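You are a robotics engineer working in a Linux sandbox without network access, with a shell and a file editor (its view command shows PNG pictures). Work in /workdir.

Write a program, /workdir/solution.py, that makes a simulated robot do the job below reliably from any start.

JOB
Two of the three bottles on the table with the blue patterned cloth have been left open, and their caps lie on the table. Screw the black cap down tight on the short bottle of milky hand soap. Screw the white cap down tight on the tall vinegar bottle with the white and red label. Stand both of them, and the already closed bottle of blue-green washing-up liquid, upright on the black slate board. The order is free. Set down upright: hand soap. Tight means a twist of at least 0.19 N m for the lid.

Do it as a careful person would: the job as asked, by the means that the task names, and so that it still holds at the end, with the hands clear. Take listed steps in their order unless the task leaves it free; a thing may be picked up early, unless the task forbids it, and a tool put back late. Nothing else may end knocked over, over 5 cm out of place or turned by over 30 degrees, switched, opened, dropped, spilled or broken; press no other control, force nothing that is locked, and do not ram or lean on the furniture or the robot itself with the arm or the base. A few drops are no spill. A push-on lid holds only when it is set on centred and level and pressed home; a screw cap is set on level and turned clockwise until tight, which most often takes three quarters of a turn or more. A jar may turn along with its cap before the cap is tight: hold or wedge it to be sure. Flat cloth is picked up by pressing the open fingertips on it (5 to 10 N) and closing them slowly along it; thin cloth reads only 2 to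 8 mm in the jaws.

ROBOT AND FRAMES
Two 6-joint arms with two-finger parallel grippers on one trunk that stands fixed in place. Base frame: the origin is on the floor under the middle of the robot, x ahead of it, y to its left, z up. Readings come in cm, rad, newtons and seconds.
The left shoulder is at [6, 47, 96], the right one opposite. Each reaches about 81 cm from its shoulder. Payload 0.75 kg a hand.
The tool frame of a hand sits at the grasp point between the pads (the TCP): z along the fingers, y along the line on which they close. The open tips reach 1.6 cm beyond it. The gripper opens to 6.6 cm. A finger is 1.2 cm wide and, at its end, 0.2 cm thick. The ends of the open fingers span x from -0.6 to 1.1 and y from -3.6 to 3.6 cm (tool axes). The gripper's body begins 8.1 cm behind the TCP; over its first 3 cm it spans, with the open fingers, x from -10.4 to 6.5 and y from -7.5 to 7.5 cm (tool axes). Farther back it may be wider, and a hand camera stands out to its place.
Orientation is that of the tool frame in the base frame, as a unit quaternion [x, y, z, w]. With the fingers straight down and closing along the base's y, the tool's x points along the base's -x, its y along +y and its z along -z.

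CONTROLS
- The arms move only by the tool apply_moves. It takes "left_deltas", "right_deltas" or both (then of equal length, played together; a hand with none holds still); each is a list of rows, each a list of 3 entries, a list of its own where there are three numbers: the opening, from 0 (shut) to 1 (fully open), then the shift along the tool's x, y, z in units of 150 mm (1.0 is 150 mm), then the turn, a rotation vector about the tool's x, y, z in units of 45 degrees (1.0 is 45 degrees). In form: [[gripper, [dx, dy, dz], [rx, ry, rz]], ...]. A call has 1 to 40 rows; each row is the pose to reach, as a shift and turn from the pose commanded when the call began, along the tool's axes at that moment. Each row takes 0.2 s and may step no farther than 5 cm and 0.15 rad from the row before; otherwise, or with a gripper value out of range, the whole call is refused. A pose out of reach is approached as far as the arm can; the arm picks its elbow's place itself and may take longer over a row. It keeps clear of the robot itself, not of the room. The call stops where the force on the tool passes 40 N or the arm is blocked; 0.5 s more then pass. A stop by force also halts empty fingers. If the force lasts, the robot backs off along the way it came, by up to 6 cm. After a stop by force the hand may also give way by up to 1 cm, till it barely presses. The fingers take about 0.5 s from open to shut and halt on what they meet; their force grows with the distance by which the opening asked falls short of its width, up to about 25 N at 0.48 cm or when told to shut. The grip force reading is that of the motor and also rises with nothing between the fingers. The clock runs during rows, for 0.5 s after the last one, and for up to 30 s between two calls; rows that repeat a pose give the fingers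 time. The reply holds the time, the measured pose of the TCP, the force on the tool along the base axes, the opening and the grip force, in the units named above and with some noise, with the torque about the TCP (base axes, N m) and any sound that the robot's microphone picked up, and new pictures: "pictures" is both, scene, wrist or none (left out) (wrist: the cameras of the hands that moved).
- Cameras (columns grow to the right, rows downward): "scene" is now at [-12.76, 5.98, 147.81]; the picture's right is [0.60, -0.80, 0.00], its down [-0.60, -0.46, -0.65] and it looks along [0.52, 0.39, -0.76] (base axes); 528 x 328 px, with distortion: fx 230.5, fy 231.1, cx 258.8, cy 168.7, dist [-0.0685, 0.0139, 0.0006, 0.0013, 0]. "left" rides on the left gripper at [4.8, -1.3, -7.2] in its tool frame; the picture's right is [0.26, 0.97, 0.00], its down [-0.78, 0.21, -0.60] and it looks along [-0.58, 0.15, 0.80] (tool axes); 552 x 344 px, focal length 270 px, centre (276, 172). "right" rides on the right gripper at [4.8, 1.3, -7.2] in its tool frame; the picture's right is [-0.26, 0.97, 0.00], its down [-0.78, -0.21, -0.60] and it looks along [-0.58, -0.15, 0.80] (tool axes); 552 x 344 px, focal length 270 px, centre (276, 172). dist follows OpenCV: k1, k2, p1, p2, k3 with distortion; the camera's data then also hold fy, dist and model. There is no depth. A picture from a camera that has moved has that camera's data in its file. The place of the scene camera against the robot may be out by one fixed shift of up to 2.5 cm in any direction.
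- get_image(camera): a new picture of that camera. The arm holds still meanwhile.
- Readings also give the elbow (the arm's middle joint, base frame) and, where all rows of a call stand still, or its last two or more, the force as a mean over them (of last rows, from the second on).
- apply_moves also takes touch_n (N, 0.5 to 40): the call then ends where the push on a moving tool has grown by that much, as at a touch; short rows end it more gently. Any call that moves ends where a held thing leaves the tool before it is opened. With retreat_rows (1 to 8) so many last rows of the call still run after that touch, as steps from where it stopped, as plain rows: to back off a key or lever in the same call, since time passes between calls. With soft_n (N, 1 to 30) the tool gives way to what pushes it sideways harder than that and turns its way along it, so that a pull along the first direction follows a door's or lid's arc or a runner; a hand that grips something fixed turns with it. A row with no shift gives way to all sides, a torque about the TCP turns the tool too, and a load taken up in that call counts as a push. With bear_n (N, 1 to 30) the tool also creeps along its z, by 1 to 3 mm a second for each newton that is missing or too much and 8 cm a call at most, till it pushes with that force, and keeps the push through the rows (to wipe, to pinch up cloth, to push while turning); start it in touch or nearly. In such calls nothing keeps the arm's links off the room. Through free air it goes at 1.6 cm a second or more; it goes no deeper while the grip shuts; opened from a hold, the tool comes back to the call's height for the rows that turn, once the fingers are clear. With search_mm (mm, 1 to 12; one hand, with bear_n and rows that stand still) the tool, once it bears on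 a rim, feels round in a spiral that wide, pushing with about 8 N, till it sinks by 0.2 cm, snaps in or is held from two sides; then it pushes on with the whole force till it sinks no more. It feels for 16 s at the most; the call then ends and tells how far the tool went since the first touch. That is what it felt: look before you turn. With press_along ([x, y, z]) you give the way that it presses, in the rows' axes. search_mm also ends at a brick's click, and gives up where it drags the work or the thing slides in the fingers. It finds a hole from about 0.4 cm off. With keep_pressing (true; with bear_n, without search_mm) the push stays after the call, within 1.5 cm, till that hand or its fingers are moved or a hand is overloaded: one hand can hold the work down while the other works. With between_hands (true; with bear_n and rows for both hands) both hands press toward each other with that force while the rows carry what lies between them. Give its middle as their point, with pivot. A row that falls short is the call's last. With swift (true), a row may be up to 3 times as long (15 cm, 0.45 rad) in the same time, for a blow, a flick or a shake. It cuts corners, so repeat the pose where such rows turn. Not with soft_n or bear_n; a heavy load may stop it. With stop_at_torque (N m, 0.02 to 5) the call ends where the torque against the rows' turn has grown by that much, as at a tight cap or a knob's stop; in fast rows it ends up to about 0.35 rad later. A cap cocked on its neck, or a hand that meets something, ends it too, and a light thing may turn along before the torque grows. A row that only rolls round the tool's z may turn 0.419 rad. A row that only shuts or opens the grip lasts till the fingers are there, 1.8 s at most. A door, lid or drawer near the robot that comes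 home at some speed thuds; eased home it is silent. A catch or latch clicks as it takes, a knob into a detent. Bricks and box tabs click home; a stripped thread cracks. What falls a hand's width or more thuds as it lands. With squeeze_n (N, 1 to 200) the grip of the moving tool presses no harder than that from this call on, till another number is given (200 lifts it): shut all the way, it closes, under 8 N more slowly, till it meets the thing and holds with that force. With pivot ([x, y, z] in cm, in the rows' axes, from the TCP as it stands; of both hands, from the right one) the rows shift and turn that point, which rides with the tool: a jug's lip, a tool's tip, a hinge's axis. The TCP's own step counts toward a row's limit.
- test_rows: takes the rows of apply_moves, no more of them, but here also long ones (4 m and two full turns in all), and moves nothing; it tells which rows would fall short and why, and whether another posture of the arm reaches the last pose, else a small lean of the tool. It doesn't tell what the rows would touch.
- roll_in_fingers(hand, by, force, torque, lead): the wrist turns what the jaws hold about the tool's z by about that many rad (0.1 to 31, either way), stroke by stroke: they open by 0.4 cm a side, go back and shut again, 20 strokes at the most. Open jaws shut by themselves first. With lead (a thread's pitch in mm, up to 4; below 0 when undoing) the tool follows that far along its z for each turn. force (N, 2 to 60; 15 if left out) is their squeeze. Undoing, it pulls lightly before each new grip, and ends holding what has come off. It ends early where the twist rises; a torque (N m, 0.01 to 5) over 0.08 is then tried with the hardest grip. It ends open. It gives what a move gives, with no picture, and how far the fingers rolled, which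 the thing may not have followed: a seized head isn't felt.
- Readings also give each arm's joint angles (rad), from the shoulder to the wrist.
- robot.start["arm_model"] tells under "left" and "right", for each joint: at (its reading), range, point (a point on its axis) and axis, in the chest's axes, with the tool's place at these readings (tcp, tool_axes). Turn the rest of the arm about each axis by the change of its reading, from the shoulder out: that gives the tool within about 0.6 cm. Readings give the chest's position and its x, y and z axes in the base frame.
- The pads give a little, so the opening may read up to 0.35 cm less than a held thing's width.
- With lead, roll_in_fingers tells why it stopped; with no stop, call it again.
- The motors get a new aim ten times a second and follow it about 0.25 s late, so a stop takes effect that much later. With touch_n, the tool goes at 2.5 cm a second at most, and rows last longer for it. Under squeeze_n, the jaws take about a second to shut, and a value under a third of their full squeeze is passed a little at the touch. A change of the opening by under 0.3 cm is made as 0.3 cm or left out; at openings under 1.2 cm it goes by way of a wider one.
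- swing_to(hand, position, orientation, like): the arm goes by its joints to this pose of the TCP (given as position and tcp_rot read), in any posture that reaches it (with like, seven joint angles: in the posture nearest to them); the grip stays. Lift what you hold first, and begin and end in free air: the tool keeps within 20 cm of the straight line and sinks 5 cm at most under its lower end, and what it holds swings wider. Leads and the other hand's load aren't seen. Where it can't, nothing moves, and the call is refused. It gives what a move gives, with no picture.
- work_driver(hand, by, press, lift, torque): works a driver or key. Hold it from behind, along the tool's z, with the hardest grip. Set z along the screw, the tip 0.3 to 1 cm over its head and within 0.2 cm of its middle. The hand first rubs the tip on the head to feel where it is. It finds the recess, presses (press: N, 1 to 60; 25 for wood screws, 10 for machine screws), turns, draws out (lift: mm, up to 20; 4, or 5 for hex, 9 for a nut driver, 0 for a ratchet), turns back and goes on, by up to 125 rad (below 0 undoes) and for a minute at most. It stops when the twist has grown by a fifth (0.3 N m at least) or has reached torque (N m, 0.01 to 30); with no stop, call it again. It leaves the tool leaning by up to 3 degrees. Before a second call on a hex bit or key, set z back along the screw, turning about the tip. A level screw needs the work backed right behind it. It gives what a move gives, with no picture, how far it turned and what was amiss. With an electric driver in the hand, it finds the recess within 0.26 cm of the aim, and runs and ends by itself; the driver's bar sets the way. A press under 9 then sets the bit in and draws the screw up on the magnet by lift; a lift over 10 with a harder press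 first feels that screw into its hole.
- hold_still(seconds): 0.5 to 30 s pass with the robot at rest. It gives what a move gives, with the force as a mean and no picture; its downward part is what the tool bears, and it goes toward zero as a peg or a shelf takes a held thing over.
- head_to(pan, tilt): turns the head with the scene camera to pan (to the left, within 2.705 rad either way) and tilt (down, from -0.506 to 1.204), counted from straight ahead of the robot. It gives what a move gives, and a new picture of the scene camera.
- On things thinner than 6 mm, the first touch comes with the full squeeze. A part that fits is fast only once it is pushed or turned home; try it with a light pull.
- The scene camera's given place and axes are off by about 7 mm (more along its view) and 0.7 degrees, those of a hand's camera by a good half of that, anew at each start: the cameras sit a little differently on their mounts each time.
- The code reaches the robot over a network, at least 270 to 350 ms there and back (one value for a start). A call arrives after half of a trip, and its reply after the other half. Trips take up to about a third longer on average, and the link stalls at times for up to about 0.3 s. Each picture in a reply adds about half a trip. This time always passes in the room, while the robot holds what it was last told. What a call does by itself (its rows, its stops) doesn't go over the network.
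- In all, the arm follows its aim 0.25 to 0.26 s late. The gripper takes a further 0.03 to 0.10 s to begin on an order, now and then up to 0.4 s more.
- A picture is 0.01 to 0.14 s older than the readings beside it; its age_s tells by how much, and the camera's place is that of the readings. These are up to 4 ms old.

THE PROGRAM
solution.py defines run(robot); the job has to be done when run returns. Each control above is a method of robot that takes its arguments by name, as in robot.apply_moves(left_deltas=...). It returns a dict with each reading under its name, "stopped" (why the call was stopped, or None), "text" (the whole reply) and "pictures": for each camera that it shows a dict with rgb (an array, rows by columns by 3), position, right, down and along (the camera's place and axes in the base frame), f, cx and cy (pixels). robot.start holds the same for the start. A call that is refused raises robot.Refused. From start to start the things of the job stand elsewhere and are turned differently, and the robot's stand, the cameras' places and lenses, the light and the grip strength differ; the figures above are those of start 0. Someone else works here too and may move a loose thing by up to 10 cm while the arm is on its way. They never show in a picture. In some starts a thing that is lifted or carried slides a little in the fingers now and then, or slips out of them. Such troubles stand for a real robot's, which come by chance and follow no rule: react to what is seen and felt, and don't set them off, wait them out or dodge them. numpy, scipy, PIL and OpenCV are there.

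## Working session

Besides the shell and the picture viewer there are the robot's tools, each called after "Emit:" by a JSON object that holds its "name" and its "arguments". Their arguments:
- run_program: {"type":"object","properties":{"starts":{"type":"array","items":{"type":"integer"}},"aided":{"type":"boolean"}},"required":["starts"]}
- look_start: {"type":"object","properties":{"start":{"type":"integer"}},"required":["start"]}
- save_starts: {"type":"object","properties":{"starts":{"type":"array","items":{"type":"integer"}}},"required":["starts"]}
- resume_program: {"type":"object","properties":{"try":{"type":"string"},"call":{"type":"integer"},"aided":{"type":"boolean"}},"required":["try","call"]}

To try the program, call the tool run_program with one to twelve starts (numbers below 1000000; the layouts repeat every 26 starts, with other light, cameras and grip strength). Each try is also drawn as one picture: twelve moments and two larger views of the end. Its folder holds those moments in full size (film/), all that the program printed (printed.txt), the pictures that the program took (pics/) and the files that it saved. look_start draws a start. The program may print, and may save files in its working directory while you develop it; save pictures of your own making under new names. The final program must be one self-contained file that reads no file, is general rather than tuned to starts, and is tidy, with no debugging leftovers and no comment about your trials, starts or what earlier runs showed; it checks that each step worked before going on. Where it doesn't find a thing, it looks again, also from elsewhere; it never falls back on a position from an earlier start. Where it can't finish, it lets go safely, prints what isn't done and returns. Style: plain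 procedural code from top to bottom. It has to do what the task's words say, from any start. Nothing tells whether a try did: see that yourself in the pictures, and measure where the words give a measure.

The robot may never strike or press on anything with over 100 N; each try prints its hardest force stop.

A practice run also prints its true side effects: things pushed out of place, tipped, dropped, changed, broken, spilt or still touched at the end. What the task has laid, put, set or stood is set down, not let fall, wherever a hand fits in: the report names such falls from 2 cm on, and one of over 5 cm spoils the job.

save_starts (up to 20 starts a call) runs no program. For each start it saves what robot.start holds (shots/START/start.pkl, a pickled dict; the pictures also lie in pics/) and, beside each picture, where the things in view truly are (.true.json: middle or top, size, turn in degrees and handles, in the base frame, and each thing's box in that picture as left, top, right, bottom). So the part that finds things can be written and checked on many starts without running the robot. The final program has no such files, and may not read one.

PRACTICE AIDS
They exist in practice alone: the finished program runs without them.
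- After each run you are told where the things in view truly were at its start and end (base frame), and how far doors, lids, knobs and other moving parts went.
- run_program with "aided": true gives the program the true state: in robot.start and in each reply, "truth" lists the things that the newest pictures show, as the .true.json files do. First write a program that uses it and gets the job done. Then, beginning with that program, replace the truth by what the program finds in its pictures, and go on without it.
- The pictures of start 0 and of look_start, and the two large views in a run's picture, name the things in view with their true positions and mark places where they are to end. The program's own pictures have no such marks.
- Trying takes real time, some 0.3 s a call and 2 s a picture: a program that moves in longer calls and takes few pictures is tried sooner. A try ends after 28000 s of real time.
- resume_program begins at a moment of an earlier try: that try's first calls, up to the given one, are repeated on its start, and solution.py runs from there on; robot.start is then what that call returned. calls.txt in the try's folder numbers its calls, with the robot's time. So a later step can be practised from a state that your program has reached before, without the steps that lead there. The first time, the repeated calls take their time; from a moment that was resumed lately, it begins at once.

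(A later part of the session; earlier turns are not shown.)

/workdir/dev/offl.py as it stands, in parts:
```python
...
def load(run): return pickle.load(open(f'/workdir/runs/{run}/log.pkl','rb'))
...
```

```bash
cd /workdir/dev; cat p3_vision.py p4_detect.py
```

```text
# ---------------------------------------------------------------- cameras and calibration

def new_view(reply, camera):
    """A picture with its camera's pose, and a mask that leaves out the fingers."""
    picture = reply["pictures"][camera]
    lens = np.array([[picture["f"], 0, picture["cx"] - 0.5],
                     [0, picture.get("fy", picture["f"]), picture["cy"] - 0.5], [0, 0, 1.0]])
    rgb = np.ascontiguousarray(picture["rgb"], np.uint8)
    mask = np.full(rgb.shape[:2], 255, np.uint8)
    if picture.get("dist") is not None:
        rgb, mask = (cv2.undistort(a, lens, np.array(picture["dist"])) for a in (rgb, mask))
    view = {"camera": camera, "rgb": rgb, "mask": mask, "lens": lens}
    if camera == "scene":
        view["t"], view["R"] = given_pose(picture)
        return view
    view["q"] = read_joints(camera)
    view["t"], view["R"] = camera_pose(view, arms[camera]["calibration"])
    tcp, tool = tool_pose(camera)
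    for side in (-1, 1):
        corners = (FINGER + [0, finger_gap(camera) / 2, 0]) * [1, side, 1]
        pixels = np.clip(project(view, tcp + corners @ tool.T), -3000, 3000)
        cv2.fillConvexPoly(mask, cv2.convexHull(pixels.astype(np.int32)), 0)
    if not arms[camera]["calibration"].any():
        view["mask"] = cv2.erode(mask, np.ones((21, 21)))
    return view


def camera_pose(view, calibration):
    """Where a hand's camera is by the arm's calibrated model."""
    hand, q = view["camera"], view["q"]
    tcp, tool = forward(hand, q + joint_error(hand, q, calibration))[:2]
    place, axes = arms[hand]["mount"]
    return tcp + tool @ (place + calibration[10:13]), tool @ rot_exp(calibration[13:]) @ axes


def project(view, points):
    c = (np.asarray(points, float) - view["t"]) @ view["R"] @ view["lens"].T
    return c[..., :2] / np.maximum(c[..., 2:], 1e-3)


def unproject(view, pixels, z):
    rays = np.c_[pixels, np.ones(len(pixels))] @ np.linalg.inv(view["lens"]).T @ view["R"].T
    return view["t"] + rays * ((z - view["t"][2]) / rays[:, 2:])


def nudged(view, step):
    return {**view, "t": view["t"] + step[:3], "R": rot_exp(step[3:]) @ view["R"]}


def from_above(view, image, z, box, pitch):
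    """The picture as it lies on the level plane at z: columns run along x, rows along y."""
    x0, x1, y0, y1 = box
    plane = np.c_[[pitch, 0, 0], [0, pitch, 0], [x0, y0, z] - view["t"]]
    size = int((x1 - x0) / pitch) + 1, int((y1 - y0) / pitch) + 1
    homography = view["lens"] @ view["R"].T @ plane
    flags = cv2.INTER_LINEAR | cv2.WARP_INVERSE_MAP
    seen = cv2.warpPerspective(view["mask"], homography, size, flags=flags) == 255
    x, y = np.meshgrid(x0 + pitch * np.arange(size[0]) - view["t"][0],
                       y0 + pitch * np.arange(size[1]) - view["t"][1], sparse=True)
    height = view["t"][2] - z
    seen &= x * view["R"][0, 2] + y * view["R"][1, 2] > height * view["R"][2, 2]
    seen &= np.hypot(x, y) < 2.4 * height
    return cv2.warpPerspective(image, homography, size, flags=flags), seen


def cloth_box():
    return 18.0, 90.0, state["middle"] - CLOTH_WIDTH / 2 - 2, state["middle"] + CLOTH_WIDTH / 2 + 2


def cloth_pattern(view, pitch):
    """The cloth's pattern from above, with light and shade evened out."""
    grey = cv2.cvtColor(view["rgb"], cv2.COLOR_RGB2GRAY).astype(np.float32)
    blur = 0.3 * pitch * view["lens"][0, 0] / (view["t"][2] - state["table"])
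    grey, seen = from_above(view, cv2.GaussianBlur(grey, (0, 0), blur), state["table"], cloth_box(), pitch)
    weight = seen.astype(np.float32)

    def smooth(image, sigma):
        return (cv2.GaussianBlur(image * weight, (0, 0), sigma)
                / (cv2.GaussianBlur(weight, (0, 0), sigma) + 1e-4))

    grey = np.log(grey + 10)
    detail = smooth(grey, 0.7) - smooth(grey, 0.9 / pitch)
    return detail / np.sqrt(smooth(detail ** 2, 1.2 / pitch) + 0.02 ** 2) * weight, seen


def cloth_marks(view):
    """Pixels and descriptors of the marks in the cloth's pattern."""
    pitch = 0.14
    pattern, seen = cloth_pattern(view, pitch)
    image = np.clip(128 + 45 * pattern, 0, 255).astype(np.uint8)
    sift = cv2.SIFT_create(1800)
    found = sift.detect(image, cv2.erode(seen.astype(np.uint8), np.ones((9, 9))))
    found = [cv2.KeyPoint(*k.pt, k.size, 0, k.response, k.octave)
             for k in {k.pt: k for k in found}.values()]
    if not found:
        return np.zeros((0, 2)), np.zeros((0, 128), np.float32)
    found, descriptors = sift.compute(image, found)
    places = (np.array([k.pt for k in found]) - 0.25) * pitch + cloth_box()[::2]
    return project(view, np.c_[places, np.full(len(places), state["table"])]), descriptors


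def match_marks(places_a, looks_a, places_b, looks_b, reach):
    """Index pairs of marks that look alike, lie within reach and agree on one plane."""
    none = np.zeros(0, int), np.zeros(0, int)
    if min(len(places_a), len(places_b)) < 15:
        return none
    unlike = (looks_a ** 2).sum(1)[:, None] + (looks_b ** 2).sum(1) - 2 * looks_a @ looks_b.T
    a, b = places_a[:, :2].astype(np.float32), places_b[:, :2].astype(np.float32)
    unlike[(a ** 2).sum(1)[:, None] + (b ** 2).sum(1) - 2 * a @ b.T > reach ** 2] = np.inf
    j = unlike.argmin(1)
    i = np.nonzero((unlike.argmin(0)[j] == np.arange(len(j))) & (unlike.min(1) < 260 ** 2))[0]
    if len(i) < 15:
        return none
    agree = cv2.findHomography(a[i], b[j[i]], cv2.RANSAC, 0.25, maxIters=3000)[1]
    i = i[agree[:, 0] > 0] if agree is not None else i[:0]
    return (i, j[i]) if len(i) >= 15 else none


def adjust(views, pairs):
    """Fit both arms' calibrations, the table's height and each view's small slack to the matches."""
    spread = np.r_[np.tile(CALIBRATION_SPREAD, 2), 1.0, np.tile(SLACK, len(views))]
    x = np.zeros(len(spread))

    def posed(k, step=np.zeros(23)):
        view = views[k]
        own = x[columns[k]] + step
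        t, axes = camera_pose(view, own[:16])
        return nudged({**view, "t": t - own[16] * UP, "R": axes}, own[17:])

    def transfer(a, b, pixels_a, pixels_b):
        return np.r_[project(b, unproject(a, pixels_a, TABLE)) - pixels_b,
                     project(a, unproject(b, pixels_b, TABLE)) - pixels_a].ravel()

    def offset(moved, view):
        return np.r_[moved["t"] - view["t"], rot_log(moved["R"] @ view["R"].T)]

    columns = [np.r_[16 * HANDS.index(v["camera"]) + np.arange(16), 32, 33 + 6 * k + np.arange(6)]
               for k, v in enumerate(views)]
    for width in (50, 10, 3, 1.5, 1, 1, 1):
        now = [posed(k) for k in range(len(views))]
        chain = np.zeros((len(views), 6, len(x)))
        for k, view in enumerate(now):
            chain[k][:, columns[k]] = slopes(lambda s: offset(posed(k, s), view), 23)[1]
        normal, pull = np.diag(spread ** -2.0), -x / spread ** 2
        for (i, j), pixels in pairs.items():
            error, slope = slopes(
                lambda s: transfer(nudged(now[i], s[:6]), nudged(now[j], s[6:]), *pixels), 12)
            weighted = slope.T / (1 + (error / width) ** 2) / width ** 2
            link = np.vstack(chain[[i, j]])
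            normal += link.T @ (weighted @ slope) @ link
            pull -= link.T @ (weighted @ error)
        x += np.linalg.solve(normal, pull)
    state["table"] = TABLE + x[32]
    for k, view in enumerate(views):
        fitted = posed(k)
        view.update(t=fitted["t"] + x[32] * UP, R=fitted["R"])
    for k, hand in enumerate(HANDS):
        arms[hand]["calibration"] = x[16 * k:16 * k + 16]
    state['dbg']=(x,np.sqrt(np.diag(np.linalg.inv(normal))))


def calibrate(views):
    """Calibrate from overlapping views and keep the cloth's marks as a map. True if it held."""
    for reach in (12.0, 1.5):
        marks = [cloth_marks(view) for view in views]
        places = [unproject(v, m[0], state["table"]) for v, m in zip(views, marks)]
        pairs, shared = {}, [np.zeros(len(p), bool) for p in places]
        for a in range(len(views)):
            for b in range(a):
                i, j = match_marks(places[a], marks[a][1], places[b], marks[b][1], reach)
                if len(i):
                    pairs[a, b] = marks[a][0][i], marks[b][0][j]
                    shared[a][i] = shared[b][j] = True
        adjust(views, pairs)
    state['dbg2']=[int(s.sum()) for s in shared]
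    return all(sum(s.sum() > 40 for v, s in zip(views, shared) if v["camera"] == hand) >= 4
               for hand in HANDS)


def find_cloth(view):
    """The y of the blue cloth's middle in the scene camera's picture, or None."""
    rgb, seen = from_above(view, view["rgb"], TABLE, (25, 80, -90, 90), 1.0)
    rgb = cv2.blur(rgb, (3, 3)).astype(float) + 5
    blue = (seen & (rgb[..., 0] < 0.7 * rgb[..., 1:].mean(-1))).mean(1)
    shares = ndimage.uniform_filter1d(blue, CLOTH_WIDTH, mode="constant")
    return shares.argmax() - 90.0 if shares.max() > 0.35 else None


# ---------------------------------------------------------------- finding things

# Colours as ranges of log brightness and of log red over green.
DARK = (2.0, 4.4, -0.2, 0.4)
WHITE = (4.5, 6.0, -0.2, 0.2)
CREAM = (4.0, 6.0, -0.15, 0.28)
PALE = (4.3, 6.0, -0.38, -0.02)
RED_OR_LABEL = (2.5, 6.0, -0.15, 2.0)
# What shows of each thing: upright cylinders as radius, bottom, top, colour and kind.
LOOKS = {
    "washing-up liquid": [(1.5, 18.5, 20.1, PALE, "solid"), (2.0, 0.5, 9.5, PALE, "filled")],
    "hand soap": [(3.1, 0.2, 6.2, CREAM, "solid")],
    "vinegar": [(2.45, 0.2, 9.2, RED_OR_LABEL, "solid"), (1.5, 24.8, 25.2, CREAM, "ring")],
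    "black cap": [(1.5, 0, 1.6, DARK, "solid")],
    "white cap": [(1.5, 0, 1.6, WHITE, "solid")],
}
ROUND = np.linspace(-np.pi, np.pi, 24, endpoint=False) + np.pi / 24


def colours_at(view, points):
    """Log colours where the points fall in the picture; NaN where they are hidden."""
    if "log" not in view:
        view["log"] = np.log(cv2.GaussianBlur(view["rgb"].astype(np.float32), (0, 0), 0.6) + 6)
        view["log"][view["mask"] < 255] = np.nan
    pixels = project(view, points).astype(np.float32)
    return cv2.remap(view["log"], pixels, None, cv2.INTER_LINEAR, borderValue=(np.nan,) * 3)


def likeness(colours, colour):
    brightness, redness = colours[..., 1], colours[..., 0] - colours[..., 1]
    margins = [(brightness - colour[0]) / 0.4, (colour[1] - brightness) / 0.4,
               (redness - colour[2]) / 0.1, (colour[3] - redness) / 0.1]
    return np.clip(np.min(margins, axis=0) + 0.7, 0, 1)


def contrast(a, b):
    d = a - b
    return np.tanh((d[..., 1] / 0.4) ** 2 + ((d[..., 0] - d[..., 1:].mean(-1)) / 0.25) ** 2)


def outline(view, feet, radius, bottom, top):
    """Points and outward normals along the outline of an upright cylinder on each foot."""
    toward = view["t"][:2] - feet[:, :2]
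    flank = np.arccos(np.minimum(radius / np.linalg.norm(toward, axis=1, keepdims=True), 1))
    angles, heights = ROUND + 0 * flank, np.where(np.abs(ROUND) < flank, bottom, top)
    if top - bottom > 2:
        rungs = np.where(flank > 0.8, np.linspace(bottom, top, 6)[1:-1], top)
        angles = np.c_[angles, flank + 0 * rungs, -flank + 0 * rungs]
        heights = np.c_[heights, rungs, rungs]
    angles = angles + np.arctan2(toward[:, 1:], toward[:, :1])
    normals = np.stack([np.cos(angles), np.sin(angles), 0 * angles], -1)
    return feet[:, None] + radius * normals + heights[..., None] * UP, normals


def support(view, feet, part, reach):
    """For each foot: the share of a part's outline that the picture bears out, and that it shows."""
    radius, bottom, top, colour, kind = part
    points, normals = outline(view, feet, radius, bottom, top)
    pixel = np.linalg.norm(points - view["t"], axis=-1, keepdims=True) / view["lens"][0, 0]
    step = normals * np.maximum(reach, 1.3 * pixel)
    outside = colours_at(view, points + step)
    if top - bottom < 2:
        points = outline(view, feet, radius, top, top)[0]
    core = colours_at(view, points - 0.7 * radius * normals)
    if kind == "ring":
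        inside = colours_at(view, points - 0.15 * normals)
        fit = likeness(inside, colour) * contrast(inside, core)
    else:
        inside = colours_at(view, points - step)
        fit = likeness(inside, colour) * likeness(core, colour)
    if kind != "filled":
        fit *= contrast(inside, outside)
    seen = np.isfinite(fit).mean(1)
    return np.nan_to_num(fit).mean(1) ** 2 / (seen + 1e-6), seen


def scores(views, feet, parts, reach):
    total = 1.0
    for part in parts:
        shown, seen = np.sum([support(view, feet, part, reach) for view in views], axis=0)
        total = total * shown / np.maximum(seen + 0.12 * (len(views) - 1), 0.6)
    return total ** (1 / len(parts))


def grid(centre, half, step):
    x, y = np.meshgrid(*(c + np.arange(-h, h + 1e-6, step) for c, h in zip(centre, half)))
    return np.c_[x.ravel(), y.ravel(), np.zeros(x.size)]


def looks_of(name):
    if name in state["capped"] and name in CAP_OF:
        return [LOOKS[name][0], (1.5, MOUTH[name] - 1.2, MOUTH[name] + 0.4, *LOOKS[CAP_OF[name]][0][3:])]
    return LOOKS[name]


def best_foot(name, views, feet):
    """The likeliest of the feet for a thing, refined, and its score."""
    feet = feet + floor_at(feet)[:, None] * UP
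    parts = looks_of(name)
    if len(feet) > 2000:
        tops = np.array([likeness(colours_at(view, feet[None] + parts[0][2] * UP), parts[0][3])[0]
                         for view in views])
        feet = feet[np.argsort(-np.nansum(tops, 0) / (np.isfinite(tops).sum(0) + 1))[:4000]]
    rough = scores(views, feet, parts, 0.3)
    feet = feet[rough.argmax()] + grid((0, 0), (0.4, 0.4), 0.05)
    fine = scores(views, feet, parts, 0.12)
    return feet[fine >= 0.95 * fine.max()].mean(0), rough.max()


def find_anywhere(name, views):
    return best_foot(name, views, grid((51, state["middle"]), (33, 40), 0.42))


def find_slate(views):
    """The pose of the slate that best covers the dark part of the cloth, and its score."""
    pitch, box = 0.5, cloth_box()
    dark, count = 0.0, 0.3
    for view in views:
        rgb, seen = from_above(view, view["rgb"], state["table"] + SLATE[2], box, pitch)
        dark = dark + seen * (2 * likeness(np.log(cv2.blur(rgb, (2, 2), anchor=(0, 0)) + 6.0), DARK) - 1)
        count = count + seen
    spots = grid((0, 0), (20, 20), pitch)[:, :2]
    best = (-1.0, None)
    for yaw in np.radians(np.arange(-89, 91, 1.5)):
        gap = (np.abs(spots @ turn(2, yaw)[:2, :2]) - SLATE[:2] / 2).max(1).reshape(81, 81)
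        template = np.clip(-gap / 0.3, -1, 1) * (gap < 2.5)
        match = cv2.filter2D(dark / count, -1, template / np.abs(template).sum(), borderType=cv2.BORDER_CONSTANT)
        score, spot = cv2.minMaxLoc(match)[1::2]
        if score > best[0]:
            best = score, (np.array(spot) * pitch + box[::2], yaw)
    return best[::-1]
```

```bash
cd /workdir/dev; cat p5_plan.py
```

```text
# ---------------------------------------------------------------- planning

# Each thing as stacked cylinders (radius, top) and, for bottles, the heights that matter.
SHAPES = {
    "washing-up liquid": [(3.8, 13.0), (2.7, 15.0), (1.5, 20.1)],
    "hand soap": [(3.2, 10.5), (2.4, 12.2), (1.5, 16.2)],
    "vinegar": [(2.5, 18.5), (1.5, 27.2)],
    "black cap": [(1.5, 1.6)],
    "white cap": [(1.5, 1.6)],
}
NECK_GRIP = {"washing-up liquid": 17.1, "hand soap": 14.3, "vinegar": 22.8}
BODY_GRIP = {"hand soap": 7.5, "vinegar": 14.0}
MOUTH = {"hand soap": 15.8, "vinegar": 26.8}
CAP_OF = {"hand soap": "black cap", "vinegar": "white cap"}
CAP_GRIP = 1.85
HOLD_PITCH = 0.42
SLATE = np.array([33.0, 13.0, 1.8])
TRUNK_FRONT, TRUNK_TOP = 17.5, 84.0
# The gripper as balls (x, y, z, radius) in the tool's axes; a finger's y counts from its inner face.
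FINGER_BALLS = np.array([[0.2, 0.1, 1.0, 0.8], [0.2, 0.4, -0.5, 1.3], [0.1, 0.9, -2.2, 1.8],
                         [1.2, 1.2, -4.0, 1.8], [-1.2, 1.2, -4.0, 1.8], [0, 1.4, -6.2, 2.2]])
HAND_BALLS = np.array([[0, y, -8.7, 2.9] for y in (-5.6, -2.8, 0, 2.8, 5.6)]
                      + [[5.2, -1.4, -7.7, 1.4], [-1, 0, -11.6, 3.2], [-5, 0, -12, 2.2],
                         [-8.7, 0, -11.6, 3.2], [0, 0, -15.5, 3.8], [0, 0, -20, 3.8]])
TRAVEL = np.array([50, 50, 35, 15, 15, 8])
SAFE = 3.0
YAWS = np.radians(np.arange(-150, 151, 10))


def balls(hand, q, gap):
    """Centres and radii of the balls that stand for the arm at each row of joint angles."""
    tcp, axes, elbow, wrist = forward(hand, q)
    finger = FINGER_BALLS + [0, gap / 2, 0, 0]
    tool = np.vstack([finger, finger * [1, -1, 1, 1], HAND_BALLS * [1, SIDE[hand], 1, 1]])
    centres = [tcp[:, None] + tool[:, :3] @ np.swapaxes(axes, 1, 2),
               np.linspace(elbow, wrist, 7, endpoint=False, axis=1),
               np.linspace(elbow, arms[hand]["shoulder"], 4, axis=1)[:, 1:-1]]
    return np.concatenate(centres, 1), np.r_[tool[:, 3], [4.5], [3.2] * 6, [4.5] * 2]


def beyond(*gaps):
    return np.sqrt(sum(np.maximum(gap, 0) ** 2 for gap in gaps))


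def on_slate(points):
    """Coordinates along the slate from its near end, and across it from its middle line."""
    centre, yaw = state["slate"]
    return (points[..., :2] - centre) @ turn(2, yaw)[:2, :2] + [SLATE[0] / 2, 0]


def slate_gaps(points):
    return np.moveaxis(np.abs(on_slate(points) - [SLATE[0] / 2, 0]) - SLATE[:2] / 2, -1, 0)


def free_distance(points, ignore=()):
    """How far points are from the table, the trunk, the chairs and the things."""
    x, y, z = np.moveaxis(points, -1, 0)
    height = z - state["table"]
    distances = [beyond(x - TRUNK_FRONT, z - TRUNK_TOP),
                 beyond(CLOTH_WIDTH / 2 + 5 - np.abs(y - state["middle"]), height - 12)]
    if "table" not in ignore:
        distances.append(height)
    if state["unsure"]:
        distances.append(beyond(23 - x, height - 27.5))
    if state["slate"]:
        distances.append(beyond(*slate_gaps(points), height - SLATE[2]))
    for name, foot in things.items():
        if name not in ignore:
            aside = np.hypot(x - foot[0], y - foot[1])
            distances += [beyond(aside - radius, z - foot[2] - top) for radius, top in SHAPES[name]]
    return np.min(distances, axis=0)


def within_reach(hand, q):
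    """Well inside the joints' ranges, neither stretched out nor with the wrist straight or folded."""
    arm = arms[hand]
    return (np.all((q > arm["low"] + 0.14) & (q < arm["high"] - 0.14), -1)
            & (q[..., 2] - arm["crank"] > 0.75) & (q[..., 4] > 0.33) & (q[..., 4] < 1.76))


def strain(hand, q):
    return 40 * np.maximum(1.05 - (q[..., 2] - arms[hand]["crank"]), 0) + 20 * np.maximum(0.55 - q[..., 4], 0)


def clearance(hand, q, ignore=(), gap=OPEN):
    """The arm's least distance from everything else, the other arm included."""
    centres, radii = balls(hand, q, gap)
    distances = free_distance(centres, ignore)
    if "other arm" not in ignore:
        other = OTHER[hand]
        others, sizes = balls(other, joints(other)[None], finger_gap(other))
        for centre, size in zip(others[0], sizes):
            distances = np.minimum(distances, np.linalg.norm(centres - centre, axis=-1) - size)
    return (distances - radii).min(1)


def room(hand, q, ignore=(), gap=OPEN):
    """The clearance for joint angles of any shape, and -9 where they are out of reach."""
    result = np.full(q.shape[:-1], -9.0)
    good = within_reach(hand, q)
    if good.any():
        result[good] = clearance(hand, q[good], ignore, gap)
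    return result


def crowding(distance):
    """The cost of coming so near to something; infinite where it is too near."""
    return np.where(distance > 0.7, 3 * np.maximum(3.5 - distance, 0) ** 2, np.inf)


def rest_pose(hand):
    return inverse(hand, [27, SIDE[hand] * 46, 113], tool_axes(0.0, 1.35))


def route(hand, goal, margin, ignore=()):
    """A free path of joint angles from where the arm is to the goal, or None."""
    ends, gap = np.array([joints(hand), goal]), finger_gap(hand)
    tips, axes = forward(hand, ends)[:2]
    inward = (arms[hand]["shoulder"] - tips) * [1, 1, 0]
    inward /= np.linalg.norm(inward, axis=1, keepdims=True)
    vias = np.vstack([inverse(hand, tips + up * UP + back * inward - out * axes[..., 2], axes)
                      for up in (0, 5, 11, 18, 27) for back in (0, 8, 18) for out in (0, 6)])
    vias = np.vstack([vias, np.c_[vias[:, :3], vias.reshape(-1, 2, 6)[:, ::-1].reshape(-1, 6)[:, 3:]]])
    nodes = np.vstack([ends, rest_pose(hand), vias[room(hand, vias, ignore, gap) > margin]])
    lengths = np.linalg.norm((nodes[:, None] - nodes) * TRAVEL, axis=-1) + 6
    at_ends, passed = clearance(hand, ends, ignore, gap) - 0.3, set()
    for _ in range(600):
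        before = csgraph.dijkstra(lengths, indices=0, return_predecessors=True)[1]
        if before[1] < 0:
            break
        chain = [1]
        while chain[0]:
            chain.insert(0, before[chain[0]])
        for a, b in set(zip(chain, chain[1:])) - passed:
            q = np.linspace(nodes[a], nodes[b], int(lengths[a, b] / 1.5))
            away = np.linalg.norm(forward(hand, q)[0][:, None] - tips, axis=-1)
            if np.all(clearance(hand, q, ignore, gap) > np.minimum(margin, (at_ends + 0.15 * away).min(1))):
                passed.add((a, b))
            else:
                lengths[a, b] = 0
        if passed.issuperset(zip(chain, chain[1:])):
            return nodes[chain[1:]]
    return None


def viewpoints(hand, target, near, far, ignore=()):
    """Free postures in which the hand's camera has a clear sight of the target."""
    yaw, pitch, roll, distance = state["random"].uniform(
        [-np.pi, 0.95, -np.pi, near], [np.pi, DOWN, np.pi, far], (3000, 4)).T
    aim = tool_axes(yaw, pitch, roll)
    axes = aim @ turn(1, 0.25)
    q = inverse(hand, target - distance[:, None] * aim[..., 2] - axes @ arms[hand]["mount"][0], axes)
    q = q[within_reach(hand, q) & (strain(hand, q) < 5) & (np.abs(q[:, 3]) < 1.7)]
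    q = q[room(hand, q) > SAFE + 1]
    tcp, axes = forward(hand, q)[:2]
    sight = np.linspace(tcp + axes @ arms[hand]["mount"][0], target, 25, axis=1)[:, :-3]
    return q if state["unsure"] else q[free_distance(sight, ("table", *ignore)).min(1) > 1.5]


def side_joints(hand, points, yaws, pitch, back=0.0):
    """Joint angles that reach for points from the side, with the hand's camera on top."""
    axes = tool_axes(yaws, pitch, np.pi)
    return inverse(hand, points - back * axes[..., 2], axes)


def entry_cost(hand, points, yaws, pitch, ignore):
    """The cost of reaching in from the side, or of drawing back from there."""
    q = np.array([side_joints(hand, points, yaws, pitch, back) for back in (0, 3, 6, 8.5)])
    cost = crowding(room(hand, q, ("table", *ignore)).min(0)) + strain(hand, q).max(0)
    return np.where(np.abs(np.diff(q, axis=0)).max((0, -1)) < 0.7, cost, np.inf)


def floor_at(points):
    return state["table"] + SLATE[2] * (beyond(*slate_gaps(points)) == 0)


def carry_height(points):
    """The foot's height on the way: just over the cloth, and just over the slate near that."""
    return state["table"] + 1.7 + SLATE[2] * np.clip((11 - beyond(*slate_gaps(points))) / 5, 0, 1)


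def standing_room(name, feet, ignore=()):
    """The gap between a thing on each foot and the other things."""
    gaps = [feet[..., 0] - TRUNK_FRONT, CLOTH_WIDTH / 2 - 6 - np.abs(feet[..., 1] - state["middle"])]
    gaps += [np.linalg.norm((feet - foot)[..., :2], axis=-1) - SHAPES[other][0][0]
             for other, foot in things.items() if other not in (name, *ignore)]
    return np.min(gaps, axis=0) - SHAPES[name][0][0]


def plan_carry(hand, name, pitch, feet, wish, held_yaw=None):
    """The cheapest low way for a bottle over a grid of feet, to an end whose cost is wish.

    Returns the cost and the way as rows of x, y and the hand's yaw."""
    lifted = np.dstack([feet[..., :2], carry_height(feet) + NECK_GRIP[name]])[:, :, None]
    q = side_joints(hand, lifted, YAWS, pitch)
    cost = (crowding(room(hand, q, ("table", name), 3.0)) + strain(hand, q)
            + crowding(standing_room(name, feet))[..., None])
    free = np.isfinite(cost)
    nodes, q, cost = np.argwhere(free), q[free], cost[free]
    places, yaws = feet[nodes[:, 0], nodes[:, 1]], YAWS[nodes[:, 2]]
    starts = np.nonzero(np.linalg.norm((places - things[name])[:, :2], axis=1) < 0.1)[0]
    if held_yaw is None:
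        entry = entry_cost(hand, things[name] + NECK_GRIP[name] * UP, yaws[starts], pitch, [name])
    else:
        entry = np.where(np.abs(yaws[starts] - held_yaw) < 0.2, 0, np.inf)
    if not np.isfinite(entry).any():
        return np.inf, None
    a, b = spatial.cKDTree(nodes).query_pairs(1.8, output_type="ndarray").T
    lengths = np.linalg.norm(nodes[a] - nodes[b], axis=1) * (0.4 + 0.08 * (cost[a] + cost[b]))
    lengths[np.abs(q[a] - q[b]).max(1) > 0.7] = np.inf
    count = len(nodes)
    graph = sparse.coo_matrix((np.r_[lengths, entry + 1], (np.r_[a, starts], np.r_[b, [count] * len(starts)])),
                              (count + 1, count + 1))
    total, before = csgraph.dijkstra(graph, False, count, True)
    total = total[:-1] + wish[nodes[:, 0], nodes[:, 1]]
    ends = np.isfinite(total)
    total[ends] += entry_cost(hand, places[ends] + NECK_GRIP[name] * UP, yaws[ends], pitch, [name])
    if not np.isfinite(total).any():
        return np.inf, None
    chain = [total.argmin()]
    while before[chain[0]] != count:
        chain.insert(0, before[chain[0]])
    return total.min(), np.c_[places[chain, :2], yaws[chain]]


def feet_around(name):
    """A grid of places to stand on that runs through the thing's own."""
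    x, y = things[name][:2]
    x, y = np.meshgrid(np.arange(21 + (x - 21) % 1.5, 84, 1.5),
                       np.arange(-33 + (y - state["middle"] + 33) % 1.5, 33, 1.5) + state["middle"])
    return np.dstack([x, y, floor_at(np.dstack([x, y]))])


def plan_move(name, wish_for):
    """The best hand, pitch and way to bring a bottle to a place of the wished kind, or None."""
    feet = feet_around(name)
    wish = wish_for(name, feet)
    plans = [(*plan_carry(hand, name, pitch, feet, wish), hand, pitch)
             for hand in HANDS for pitch in (0.3, 0.65)]
    cost, way, hand, pitch = min(plans, key=lambda plan: plan[0])
    return None if way is None else {"cost": cost, "way": way, "hand": hand, "pitch": pitch}


def slate_margin(name, feet):
    return -slate_gaps(feet).max(0) - SHAPES[name][0][0]


def slate_places(name, feet):
    """Inside the slate's edges, and far enough out to leave room for the bottles to come."""
    widths = [2 * SHAPES[other][0][0] for other in NECK_GRIP
              if other != name and slate_margin(other, things[other]) < 0]
    along, across = np.moveaxis(on_slate(feet), -1, 0)
    spare = (along - SHAPES[name][0][0] - sum(widths)) / (len(widths) + 1)
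    cost = 14 * len(widths) * np.maximum(3.2 - spare, 0) ** 2 + 0.3 * across ** 2
    margin = slate_margin(name, feet)
    cost += crowding(margin + 0.7) + crowding(standing_room(name, feet))
    return np.where(margin > 0.6, cost, np.inf)


def cloth_places(name, feet):
    """Open places on the cloth."""
    return (crowding(beyond(*slate_gaps(feet)) - SHAPES[name][0][0])
            + crowding(standing_room(name, feet) / 2.5) + 0.5 * np.abs(feet[..., 1]))


def top_joints(hand, point, roll):
    """Joint angles with the fingers straight down at a point and the wrist rolled so."""
    q = inverse(hand, point, tool_axes(0.0, DOWN) + np.zeros(np.shape(point)[:-1] + (3, 3)))
    q = np.array(np.broadcast_arrays(*np.moveaxis(q[..., :5], -1, 0), roll))
    return np.moveaxis(q, 0, -1)


def plan_pick(hand, cap):
    """The cost of taking a cap from above, and the best roll of the wrist for it."""
    rolls = np.linspace(-2.8, 2.8, 29)
    q = np.array([top_joints(hand, things[cap] + (CAP_GRIP + up) * UP, rolls) for up in (0, 4, 8)])
    cost = (crowding(room(hand, q, ("table", "other arm", cap), 5.0).min(0)) + strain(hand, q).max(0)
            + 0.3 * np.abs(rolls))
    cost = np.nan_to_num(cost, nan=np.inf, posinf=np.inf)
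    return cost.min(), rolls[cost.argmin()]


def plan_hold(hand, name, feet):
    """For each foot: the cost of holding the bottle by its body, and the best yaw for it."""
    cost = entry_cost(hand, feet[..., None, :] + BODY_GRIP[name] * UP, YAWS, HOLD_PITCH,
                      [name, "other arm"])
    return cost.min(-1), YAWS[cost.argmin(-1)]


def work_cost(hand, name, foot):
    """The cost of capping a bottle on this foot with this hand while the other holds it."""
    q = np.array([top_joints(hand, foot + (MOUTH[name] + up) * UP, np.linspace(-2.8, 2.8, 15))
                  for up in (0.5, 3.5)])
    cost = crowding(room(hand, q, (name, "other arm"), 4.5).min()) + strain(hand, q).max()
    if not np.isfinite(cost):
        return np.inf
    stood, things[name] = things[name], foot
    cost += plan_pick(hand, CAP_OF[name])[0] + plan_hold(OTHER[hand], name, foot)[0]
    things[name] = stood
    return cost


def work_places(name, feet):
    """Places on the cloth where one hand can hold the bottle and the other can cap it."""
    cost = crowding(beyond(*slate_gaps(feet)) - SHAPES[name][0][0]) + crowding(standing_room(name, feet))
    reach = np.array([np.linalg.norm((feet - arms[hand]["shoulder"])[..., :2], axis=-1) for hand in HANDS])
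    cost[(reach.min(0) > 54) | (reach.max(0) > 76)] = np.inf
    for i, j in np.argwhere(np.isfinite(cost)):
        cost[i, j] += work_cost(HANDS[reach[:, i, j].argmin()], name, feet[i, j])
    return cost
```

```bash
cd /workdir/dev; cat p6_act.py devhook.py offl.py sv.py
```

```text
# ---------------------------------------------------------------- looking

def take_view(hand):
    """A picture from the hand's camera, with the other arm masked out."""
    stand(hand, pictures="wrist")
    view, other = new_view(state["reply"], hand), OTHER[hand]
    centres, radii = balls(other, joints(other)[None], finger_gap(other))
    depths = (centres[0] - view["t"]) @ view["R"][:, 2]
    for pixel, depth, radius in zip(project(view, centres[0]), depths, radii):
        if depth > radius + 2:
            cv2.circle(view["mask"], pixel.astype(int).tolist(), int(view["lens"][0, 0] * radius / depth), 0, -1)
    return view


def go(hand, goal, ignore=()):
    for margin, step in ((SAFE, 3.5), (2.0, 2.0), (1.2, 1.2)):
        path = route(hand, goal, margin, ignore)
        if path is not None and follow(hand, path, step):
            return
    raise RuntimeError(f"the {hand} arm has no free way")


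def rest(hand):
    if np.abs(joints(hand) - rest_pose(hand)).max() > 0.08:
        go(hand, rest_pose(hand))


def survey(hand):
    """Views over the whole cloth from postures that differ as much as they can."""
    chosen = [joints(hand)]
    for x, y in ((34, 0), (60, 0), (34, -15), (34, 15), (42, -8), (58, 8), (42, 8)):
        q = viewpoints(hand, np.array([x, state["middle"] + y, TABLE]), 40, 56)
        if len(q):
            apart = np.linalg.norm((q[:, None] - chosen) * [2, 2, 2, 1, 1.5, 0.5], axis=-1).min(1)
            chosen.append(q[apart.argmax()])
    views = []
    for q in sorted(chosen[1:], key=lambda q: q[5]):
        go(hand, q)
        views.append(take_view(hand))
    rest(hand)
    return views


def confirm(name, view):
    """Refine a thing's place from a near view; fails if it is no longer there."""
    foot, score = best_foot(name, [view], grid(things[name], (1.8, 1.8), 0.3))
    note('confirm', name, foot - things[name], score)
    if score < 0.1:
        raise RuntimeError(f"the {name} is not where it was")
    things[name] = foot


# ---------------------------------------------------------------- handling

def reach_in(hand, name, height, yaw, pitch):
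    """Come at a bottle from the side, look at it once more, and shut the fingers on it."""
    axes = tool_axes(yaw, pitch, np.pi)
    set_grip(hand, OPEN)
    go(hand, side_joints(hand, things[name] + height * UP, yaw, pitch, 8.0))
    confirm(name, take_view(hand))
    point = things[name] + height * UP
    slide(hand, point - 5 * axes[:, 2], axes, tolerance=0.12)
    slide(hand, point, axes, 1.0, tolerance=0.15)
    note('before grip', name, tool_pose(hand)[0] - point)
    gap = set_grip(hand, 0, 3)
    take_view(hand)
    note('gripped', name, gap, tool_pose(hand)[0] - point)
    return gap


def draw_back(hand):
    set_grip(hand, OPEN, 2)
    tcp, axes = tool_pose(hand)
    slide(hand, tcp - 8 * axes[:, 2], axes)


def move_bottle(name, plan):
    hand, pitch, way = plan["hand"], plan["pitch"], plan["way"]
    note('move', name, hand, pitch, way[0], way[-1], plan['cost'])
    rest(OTHER[hand])
    reach_in(hand, name, NECK_GRIP[name], way[0, 2], pitch)
    way[0, :2] = things[name][:2]
    way[1:-1] = (way[:-2] + 2 * way[1:-1] + way[2:]) / 4
    path = side_joints(hand, np.c_[way[:, :2], carry_height(way) + NECK_GRIP[name]], way[:, 2], pitch)
    follow(hand, path[0], 0.7)
    settle(hand, path[0], 0.3)
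    for k in range(1, len(path), 7):
        follow(hand, path[k:k + 7], 1.5)
        take_view(hand)
        note('carry', name, finger_gap(hand), tool_pose(hand)[0] - forward(hand, path[k:k + 7][-1])[0])
    settle(hand, path[-1], 0.2)
    foot = np.r_[way[-1, :2], floor_at(way[-1])]
    slide(hand, foot + (NECK_GRIP[name] - 0.2) * UP, tool_axes(way[-1, 2], pitch, np.pi), 0.4)
    take_view(hand)
    note('down', name, tool_pose(hand)[0] - foot - NECK_GRIP[name] * UP)
    draw_back(hand)
    things[name] = foot
    confirm(name, take_view(hand))


def pick_cap(hand, cap):
    roll = plan_pick(hand, cap)[1]
    set_grip(hand, 5.0)
    go(hand, top_joints(hand, things[cap] + (CAP_GRIP + 6) * UP, roll))
    confirm(cap, take_view(hand))
    for up, tolerance in ((2.2, 0.08), (0, 0.08)):
        q = top_joints(hand, things[cap] + (CAP_GRIP + up) * UP, roll)
        slide(hand, *forward(hand, q)[:2], 1.0, tolerance)
        take_view(hand)
    note('before grip', cap, tool_pose(hand)[0] - things[cap])
    gap = set_grip(hand, 0, 3)
    note('gripped', cap, gap, tool_pose(hand)[0] - things[cap])
    tcp, axes = tool_pose(hand)
    slide(hand, tcp + 4 * UP, axes)
    take_view(hand)
    del things[cap]


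def cap_bottle(name):
    hand = min(HANDS, key=lambda h: np.linalg.norm((things[name] - arms[h]["shoulder"])[:2]))
    holder = OTHER[hand]
    rest(holder)
    pick_cap(hand, CAP_OF[name])
    roll = 2.8 * SIDE[hand]
    above = things[name] + (MOUTH[name] + 5.3) * UP
    axes = forward(hand, top_joints(hand, above, roll))[1]
    go(hand, top_joints(hand, above - 2.0 * axes[:, 0], roll))
    take_view(hand)
    reach_in(holder, name, BODY_GRIP[name], plan_hold(holder, name, things[name])[1], HOLD_PITCH)
    take_view(hand)
    checkpoint('held', name=name, hand=hand, roll=roll)
    raise RuntimeError('so far')


def get_bearings():
    for hand in HANDS:
        follow(hand, rest_pose(hand))
    state["middle"] = find_cloth(new_view(call("head_to", pan=0.0, tilt=0.9), "scene"))
    views = survey("left") + survey("right")
    ok = calibrate(views)
    note('calibrated', ok, state['middle'], state['table'], state['dbg2'])
    state["slate"], score = find_slate(views)
    note('slate', state['slate'][0], np.degrees(state['slate'][1]), score)
    for name in SHAPES:
        things[name], score = find_anywhere(name, views)
        note('found', name, things[name], score)
    state["unsure"] = False
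    checkpoint('bearings')


def work():
    for name in NECK_GRIP:
        if name not in state["capped"]:
            move_bottle(name, plan_move(name, work_places))
            checkpoint('at work place')
            cap_bottle(name)
        move_bottle(name, plan_move(name, slate_places))


def run(robot):
    state.update(robot=robot, reply=robot.start, table=TABLE, slate=None, unsure=True,
                 capped={"washing-up liquid"}, random=np.random.default_rng(0))
    for hand in HANDS:
        set_up_arm(hand, robot.start)
    get_bearings()
    work()


# ======== development only
import pickle, traceback, time, os
np.set_printoptions(precision=2,suppress=True,linewidth=200)
LOG=[]; BASE=[0]; REAL=([],[])
_call=call
def call(control,**a):
    t=time.time(); r=_call(control,**a); REAL[bool(r.get('pictures'))].append(time.time()-t)
    LOG.append((control,r,{k:v for k,v in a.items() if not k.endswith('deltas')}))
    if 'truth' in r: state['truth']=r['truth']
    if r.get('stopped'): print('   [%d] stopped:'%ncall(),r['stopped'][:150])
    for l in r['text'].split('\n'):
        if 'sound' in l or 'heard' in l or 'microphone' in l: print('   [%d]'%ncall(),l)
    return r
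def ncall(): return BASE[0]+len(LOG)
def fmt(a): return '%.2f'%a if isinstance(a,(float,np.floating)) else str(a)
def tr(name):
    key={'washing-up liquid':'washing-up','hand soap':'hand','vinegar':'vinegar'}.get(name)
    for t in state.get('truth',[]):
        if key and t['name'].startswith(key): return ' true %s tilt %s yaw %s'%(t['centre'],t['tilt'],t['yaw'])
    return ''
def note(*a): print('[%d %.0fs]'%(ncall(),state['reply']['time_s']),*[fmt(x) for x in a],tr(a[1]) if len(a)>1 and isinstance(a[1],str) else '')
VIEWS=[]
_take=take_view
def take_view(hand):
    v=_take(hand)
    VIEWS.append(dict(v,call=ncall(),truth=state['reply'].get('truth'),things=dict(things),capped=set(state['capped']),slate=state['slate'],pose=tool_pose(hand),gap=finger_gap(hand),by=traceback.extract_stack()[-2].name))
    return v
def checkpoint(label,**k):
    print('== checkpoint',ncall(),label)
    pickle.dump(({a:b for a,b in state.items() if a!='robot'},arms,things,k),open('ckpt_%d.pkl'%ncall(),'wb'))
def restore(robot,run,n):
    s,a,t,k=pickle.load(open(f'/workdir/runs/{run}/ckpt_{n}.pkl','rb'))
    state.update(s); arms.update(a); things.update(t); state.update(robot=robot,reply=robot.start); BASE[0]=n
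    return k
def dump():
    for c,r,a in LOG:
        for cam in HANDS: r.get('pictures',{}).pop(cam,None)
    pickle.dump([('start',state['robot'].start,{})]+LOG,open('log.pkl','wb'))
    pickle.dump((VIEWS,{a:b for a,b in state.items() if a!='robot'},arms),open('views.pkl','wb'))
_run=run
def main(robot): _run(robot)
def run(robot):
    t=time.time()
    try: main(robot)
    except Exception: traceback.print_exc()
    dump(); print('real',round(time.time()-t),[(len(x),round(sum(x))) for x in REAL])
import sys,pickle,time,os,json,glob
PARTS=['p0_head','p1_kin','p2_motion','p3_vision','p4_detect','p5_plan','p6_act']
src=''.join(open(f'/workdir/dev/{p}.py').read() for p in PARTS if os.path.exists(f'/workdir/dev/{p}.py'))
exec(compile(src,'parts','exec'))
np.set_printoptions(precision=2,suppress=True,linewidth=200)
def load(run): return pickle.load(open(f'/workdir/runs/{run}/log.pkl','rb'))
def begin(L):
    state.clear(); things.clear(); state.update(reply=L[0][1],table=TABLE)
    for h in HANDS: set_up_arm(h,L[0][1])
def views_of(L,cams=HANDS):
    V=[]
    for n,(c,r,a) in enumerate(L):
        if 'left_position' in r: state['reply']=r
        if n==0: continue
        for cam in r.get('pictures',{}):
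            if cam in cams: V.append(new_view(r,cam)); V[-1]['call']=n; V[-1]['truth']=r.get('truth'); V[-1]['gap']=state['reply'].get(cam+'_finger_gap')
    return V
def note(*a): print(*a)
def loadv(run):
    V,st,ar=pickle.load(open(f'/workdir/runs/{run}/views.pkl','rb')); state.clear(); state.update(st); arms.update(ar); return V
def gam(v,g=0.75): return (255*(v['rgb'][:,:,::-1]/255.)**g).astype(np.uint8)
def sheet(ims,cols,sc=1.0):
    ims=[cv2.resize(i,None,fx=sc,fy=sc,interpolation=cv2.INTER_AREA if sc<1 else cv2.INTER_CUBIC) for i in ims]
    while len(ims)%cols: ims.append(ims[0]*0)
    cv2.imwrite('/workdir/pics/t.png',np.vstack([np.hstack(ims[i:i+cols]) for i in range(0,len(ims),cols)]))
from offl import *
# sv.py run cols scale [first last | list]
V=loadv(sys.argv[1]); print(len(V),[(i,v['call'],v['camera'][0],v['by']) for i,v in enumerate(V)] if not sys.argv[4:] else '')
idx=eval('np.r_['+sys.argv[4]+']') if sys.argv[4:] else range(len(V)); ims=[]
for i in idx:
    v=V[i]; im=gam(v); cv2.putText(im,'%d c%d %s %s'%(i,v['call'],v['camera'][0],v['by']),(5,18),0,0.65,(0,255,255),2); ims.append(im)
sheet(ims,int(sys.argv[2]),float(sys.argv[3]))
```

```bash
cd /workdir/dev; cat x_servo.py; ls ../runs; cat ../runs/014_start4/printed.txt | cut -c1-220; ls ../runs/014_start4; python3 - <<'E'
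import pickle
L=pickle.load(open('/workdir/runs/014_start4/log.pkl','rb'))
print(L[-1][1]['text']); print(L[-1][1].get('truth'))
E
```

```text
def main(robot):
    restore(robot,'014_start4',85)
    rng=np.random.default_rng(1); out=[]
    h='left'
    go(h,top_joints(h,np.array([34,12,106.]),2.0)); q0=joints(h)
    F0=FRICTION.copy()
    for label,F,rows in (('lead2',[1.5,15,3,1,3,0.5],2),('lead5',[2.5,16,4,2,5,1.5],5),('half5',[1,12,2,1,2,0.5],5),('none3',[0,8,0,0,0,0],3)):
        FRICTION[:]=np.array(F)*1e-3; E=[]
        for k in range(4):
            p=np.array([34,12,106.])+rng.normal(size=3)*1.0; q=top_joints(h,p,2.0); e=[]
            for it in range(5):
                a=read_joints(h); b=q-joint_error(h,q,arms[h]['calibration'])
                d=b-a; d[np.abs(d)<0.0007]=0
                send(h,a+np.linspace(0,1,rows+1)[1:,None]*d) if np.abs(d).max()<0.02 else follow(h,q,1.0)
                e.append(np.linalg.norm(tool_pose(h)[0]-p)); out.append((label,k,it,(joints(h)-q)*1e3,d*1e3))
            E.append(e)
        print(label,np.array(E))
    pickle.dump(out,open('out.pkl','wb'))
003_start1
004_start1
005_start1
006_start1
007_start1
008_start1
009_start0
009_start11
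009_start14
009_start2
009_start25
009_start4
010_start11
011_start11
012_start11
013_start4
014_start4
015_start4
[35 104s] calibrated True 6.00 75.13 [369, 747, 573, 387, 858, 668, 783, 606, 537, 531, 857, 849, 853, 759] 
[35 104s] slate [57.  5.] -0.50 0.80 
[35 104s] found washing-up liquid [27.18 -3.78 75.13] 0.52  true [27.8, -3.7, 84.8] tilt 0 yaw -110.0
[35 104s] found hand soap [36.44 18.9  75.13] 0.63  true [37.0, 19.0, 82.8] tilt 0 yaw 0.0
[35 104s] found vinegar [36.29 -9.19 75.13] 0.38  true [37.0, -9.0, 88.3] tilt 0 yaw 0.0
[35 104s] found black cap [26.41 21.92 75.13] 0.71 
[35 104s] found white cap [ 26.22 -12.02  75.13] 0.59 
== checkpoint 35 bearings
[35 104s] move washing-up liquid left 0.30 [27.18 -3.78 -1.57] [64.68  5.22 -1.05] 26.66  true [27.8, -3.7, 84.8] tilt 0 yaw -110.0
[38 135s] confirm washing-up liquid [-0.13  0.28  0.  ] 0.76  true [27.8, -3.7, 84.8] tilt 0 yaw -110.0
[42 141s] before grip washing-up liquid [-0.06 -0.02 -0.05]  true [27.8, -3.7, 84.8] tilt 0 yaw -110.0
[44 144s] gripped washing-up liquid 1.50 [-0.14 -0.07 -0.08]  true [27.7, -3.9, 85.0] tilt 1 yaw -104.0
[48 152s] carry washing-up liquid 1.50 [0.09 0.28 0.54]  true [35.3, 0.7, 89.1] tilt 1 yaw -141.0
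[50 156s] carry washing-up liquid 1.50 [-0.01 -0.08 -0.9 ]  true [45.8, 1.8, 87.7] tilt 1 yaw -112.0
[52 160s] carry washing-up liquid 1.50 [-0.17  0.02  0.9 ]  true [56.4, 5.3, 89.6] tilt 1 yaw -90.0
[54 164s] carry washing-up liquid 1.50 [ 0.03 -0.2  -0.28]  true [65.7, 5.0, 88.3] tilt 1 yaw -72.0
   [60] stopped: stopped in row 2 (left hand): the force on the tool passed its limit at 40 N (the readings are from after the stop); the commanded pose is now the mea
[65 179s] down washing-up liquid [-0.04 -0.21  0.75]  true [65.7, 4.9, 87.7] tilt 1 yaw -72.0
[68 184s] confirm washing-up liquid [-0.74 -0.67  0.  ] 0.21  true [65.0, 4.7, 86.6] tilt 0 yaw -70.0
[68 184s] move hand soap left 0.30 [36.44 18.9  -2.09] [33.44 11.4  -2.09] 19.81  true [37.0, 19.0, 82.8] tilt 0 yaw 0.0
[71 192s] confirm hand soap [-0.12  0.05  0.  ] 0.95  true [37.0, 19.0, 82.8] tilt 0 yaw 0.0
[74 198s] before grip hand soap [-0.   -0.02  0.07]  true [37.0, 19.0, 82.8] tilt 0 yaw 0.0
[76 201s] gripped hand soap 2.12 [-0.02 -0.03  0.04]  true [37.0, 19.0, 82.8] tilt 0 yaw 0.0
[80 207s] carry hand soap 2.12 [ 0.04 -0.11 -0.09]  true [34.2, 11.4, 85.7] tilt 0 yaw 0.0
[82 212s] down hand soap [0.1  0.02 0.17]  true [34.3, 11.4, 82.9] tilt 1 yaw 0.0
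[85 217s] confirm hand soap [ 0.1 -0.1  0. ] 0.90  true [34.2, 11.3, 82.8] tilt 0 yaw 0.0
== checkpoint 85 at work place
[88 224s] confirm black cap [-0.2   0.05 -0.  ] 1.00 
[107 250s] before grip black cap [0.   0.04 1.84] 
[108 251s] gripped black cap 2.84 [ 0.14 -0.03  1.84] 
Traceback (most recent call last):
  File "solution.py", line 1099, in run
    try: main(robot)
         ~~~~^^^^^^^
  File "solution.py", line 1096, in main
    def main(robot): _run(robot)
                     ~~~~^^^^^^^
  File "solution.py", line 1053, in run
    work()
    ~~~~^^
  File "solution.py", line 1043, in work
    cap_bottle(name)
    ~~~~~~~~~~^^^^^^
  File "solution.py", line 1016, in cap_bottle
    reach_in(holder, name, BODY_GRIP[name], plan_hold(holder, name, things[name])[1], HOLD_PITCH)
    ~~~~~~~~^^^^^^^^^^^^^^^^^^^^^^^^^^^^^^^^^^^^^^^^^^^^^^^^^^^^^^^^^^^^^^^^^^^^^^^^^^^^^^^^^^^^^
  File "solution.py", line 946, in reach_in
    go(hand, side_joints(hand, things[name] + height * UP, yaw, pitch, 8.0))
    ~~^^^^^^^^^^^^^^^^^^^^^^^^^^^^^^^^^^^^^^^^^^^^^^^^^^^^^^^^^^^^^^^^^^^^^^
  File "solution.py", line 907, in go
    raise RuntimeError(f"the {hand} arm has no free way")
RuntimeError: the right arm has no free way
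real 549
calls.txt
ckpt_35.pkl
ckpt_85.pkl
film
film.png
log.pkl
pics
printed.txt
solution.py
views.pkl
time_s: 262.5
left_position: [33.08, 12.93, 96.26]
left_tcp_rot: [0.821, -0.571, 0.011, 0.009]
left_wrist_force: [-9.8, 11.3, -2.2]
left_mean force: [-8.97, 12.21, -2.93]
left_moment: [0.09, -0.03, -0.03]
left_finger_gap: 2.84
left_grip_force: 32.9
left_joint angles: [0.894, 0.272, 0.0, 1.534, 0.01, 1.307, 2.815]
left_elbow: [14.69, 36.21, 123.31]
right_position: [26.64, -46.01, 113.36]
right_tcp_rot: [0.001, 0.993, 0.006, 0.116]
right_wrist_force: [0.0, -1.0, -0.5]
right_mean force: [0.19, -0.11, 0.36]
right_moment: [-0.04, 0.02, 0.0]
right_finger_gap: 6.6
right_grip_force: 0.0
right_joint angles: [0.049, -0.62, 0.0, 1.888, 0.0, 1.642, 0.051]
right_elbow: [-6.49, -47.6, 123.89]
right joints allow a turn about the tool's z of: [2.967, -2.967]
chest position: [-0.02, 0.01, 96.01]
chest axes: [[1.0, 0.0, 0.0], [0.0, 1.0, 0.0], [0.0, 0.0, 1.0]]
head pan, tilt: [0.002, 0.902]
stops so far: 1, the hardest at 40 N
[{'name': 'washing-up liquid bottle', 'centre': [65.0, 4.7, 86.6], 'size': [7.6, 4.5, 19.8], 'yaw': -70.0, 'tilt': 0, 'foot_top_z': [76.7, 96.5]}, {'name': 'slate board', 'centre': [58.5, 4.8, 75.8], 'size': [33.0, 13.0, 1.8], 'yaw': -178.0, 'tilt': 0, 'foot_top_z': [74.9, 76.7]}, {'name': 'hand soap bottle', 'centre': [34.2, 11.3, 82.8], 'size': [6.4, 6.4, 15.8], 'yaw': 0.0, 'tilt': 0, 'foot_top_z': [74.9, 90.7]}, {'name': 'vinegar cleaner bottle', 'centre': [37.0, -9.0, 88.3], 'size': [5.0, 5.0, 26.8], 'yaw': 0.0, 'tilt': 0, 'foot_top_z': [74.9, 101.7]}, {'name': 'lid', 'centre': [33.3, 13.3, 94.9], 'size': [3.0, 3.0, 1.6], 'yaw': 113.0, 'tilt': 0, 'foot_top_z': [94.1, 95.7]}, {'name': 'lid', 'centre': [65.0, 4.7, 96.0], 'size': [3.0, 3.0, 1.6], 'yaw': -70.0, 'tilt':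 0, 'foot_top_z': [95.2, 96.8]}, {'name': 'lid', 'centre': [27.0, -12.0, 75.7], 'size': [3.0, 3.0, 1.6], 'yaw': 0.0, 'tilt': 0, 'foot_top_z': [74.9, 76.5]}]
```

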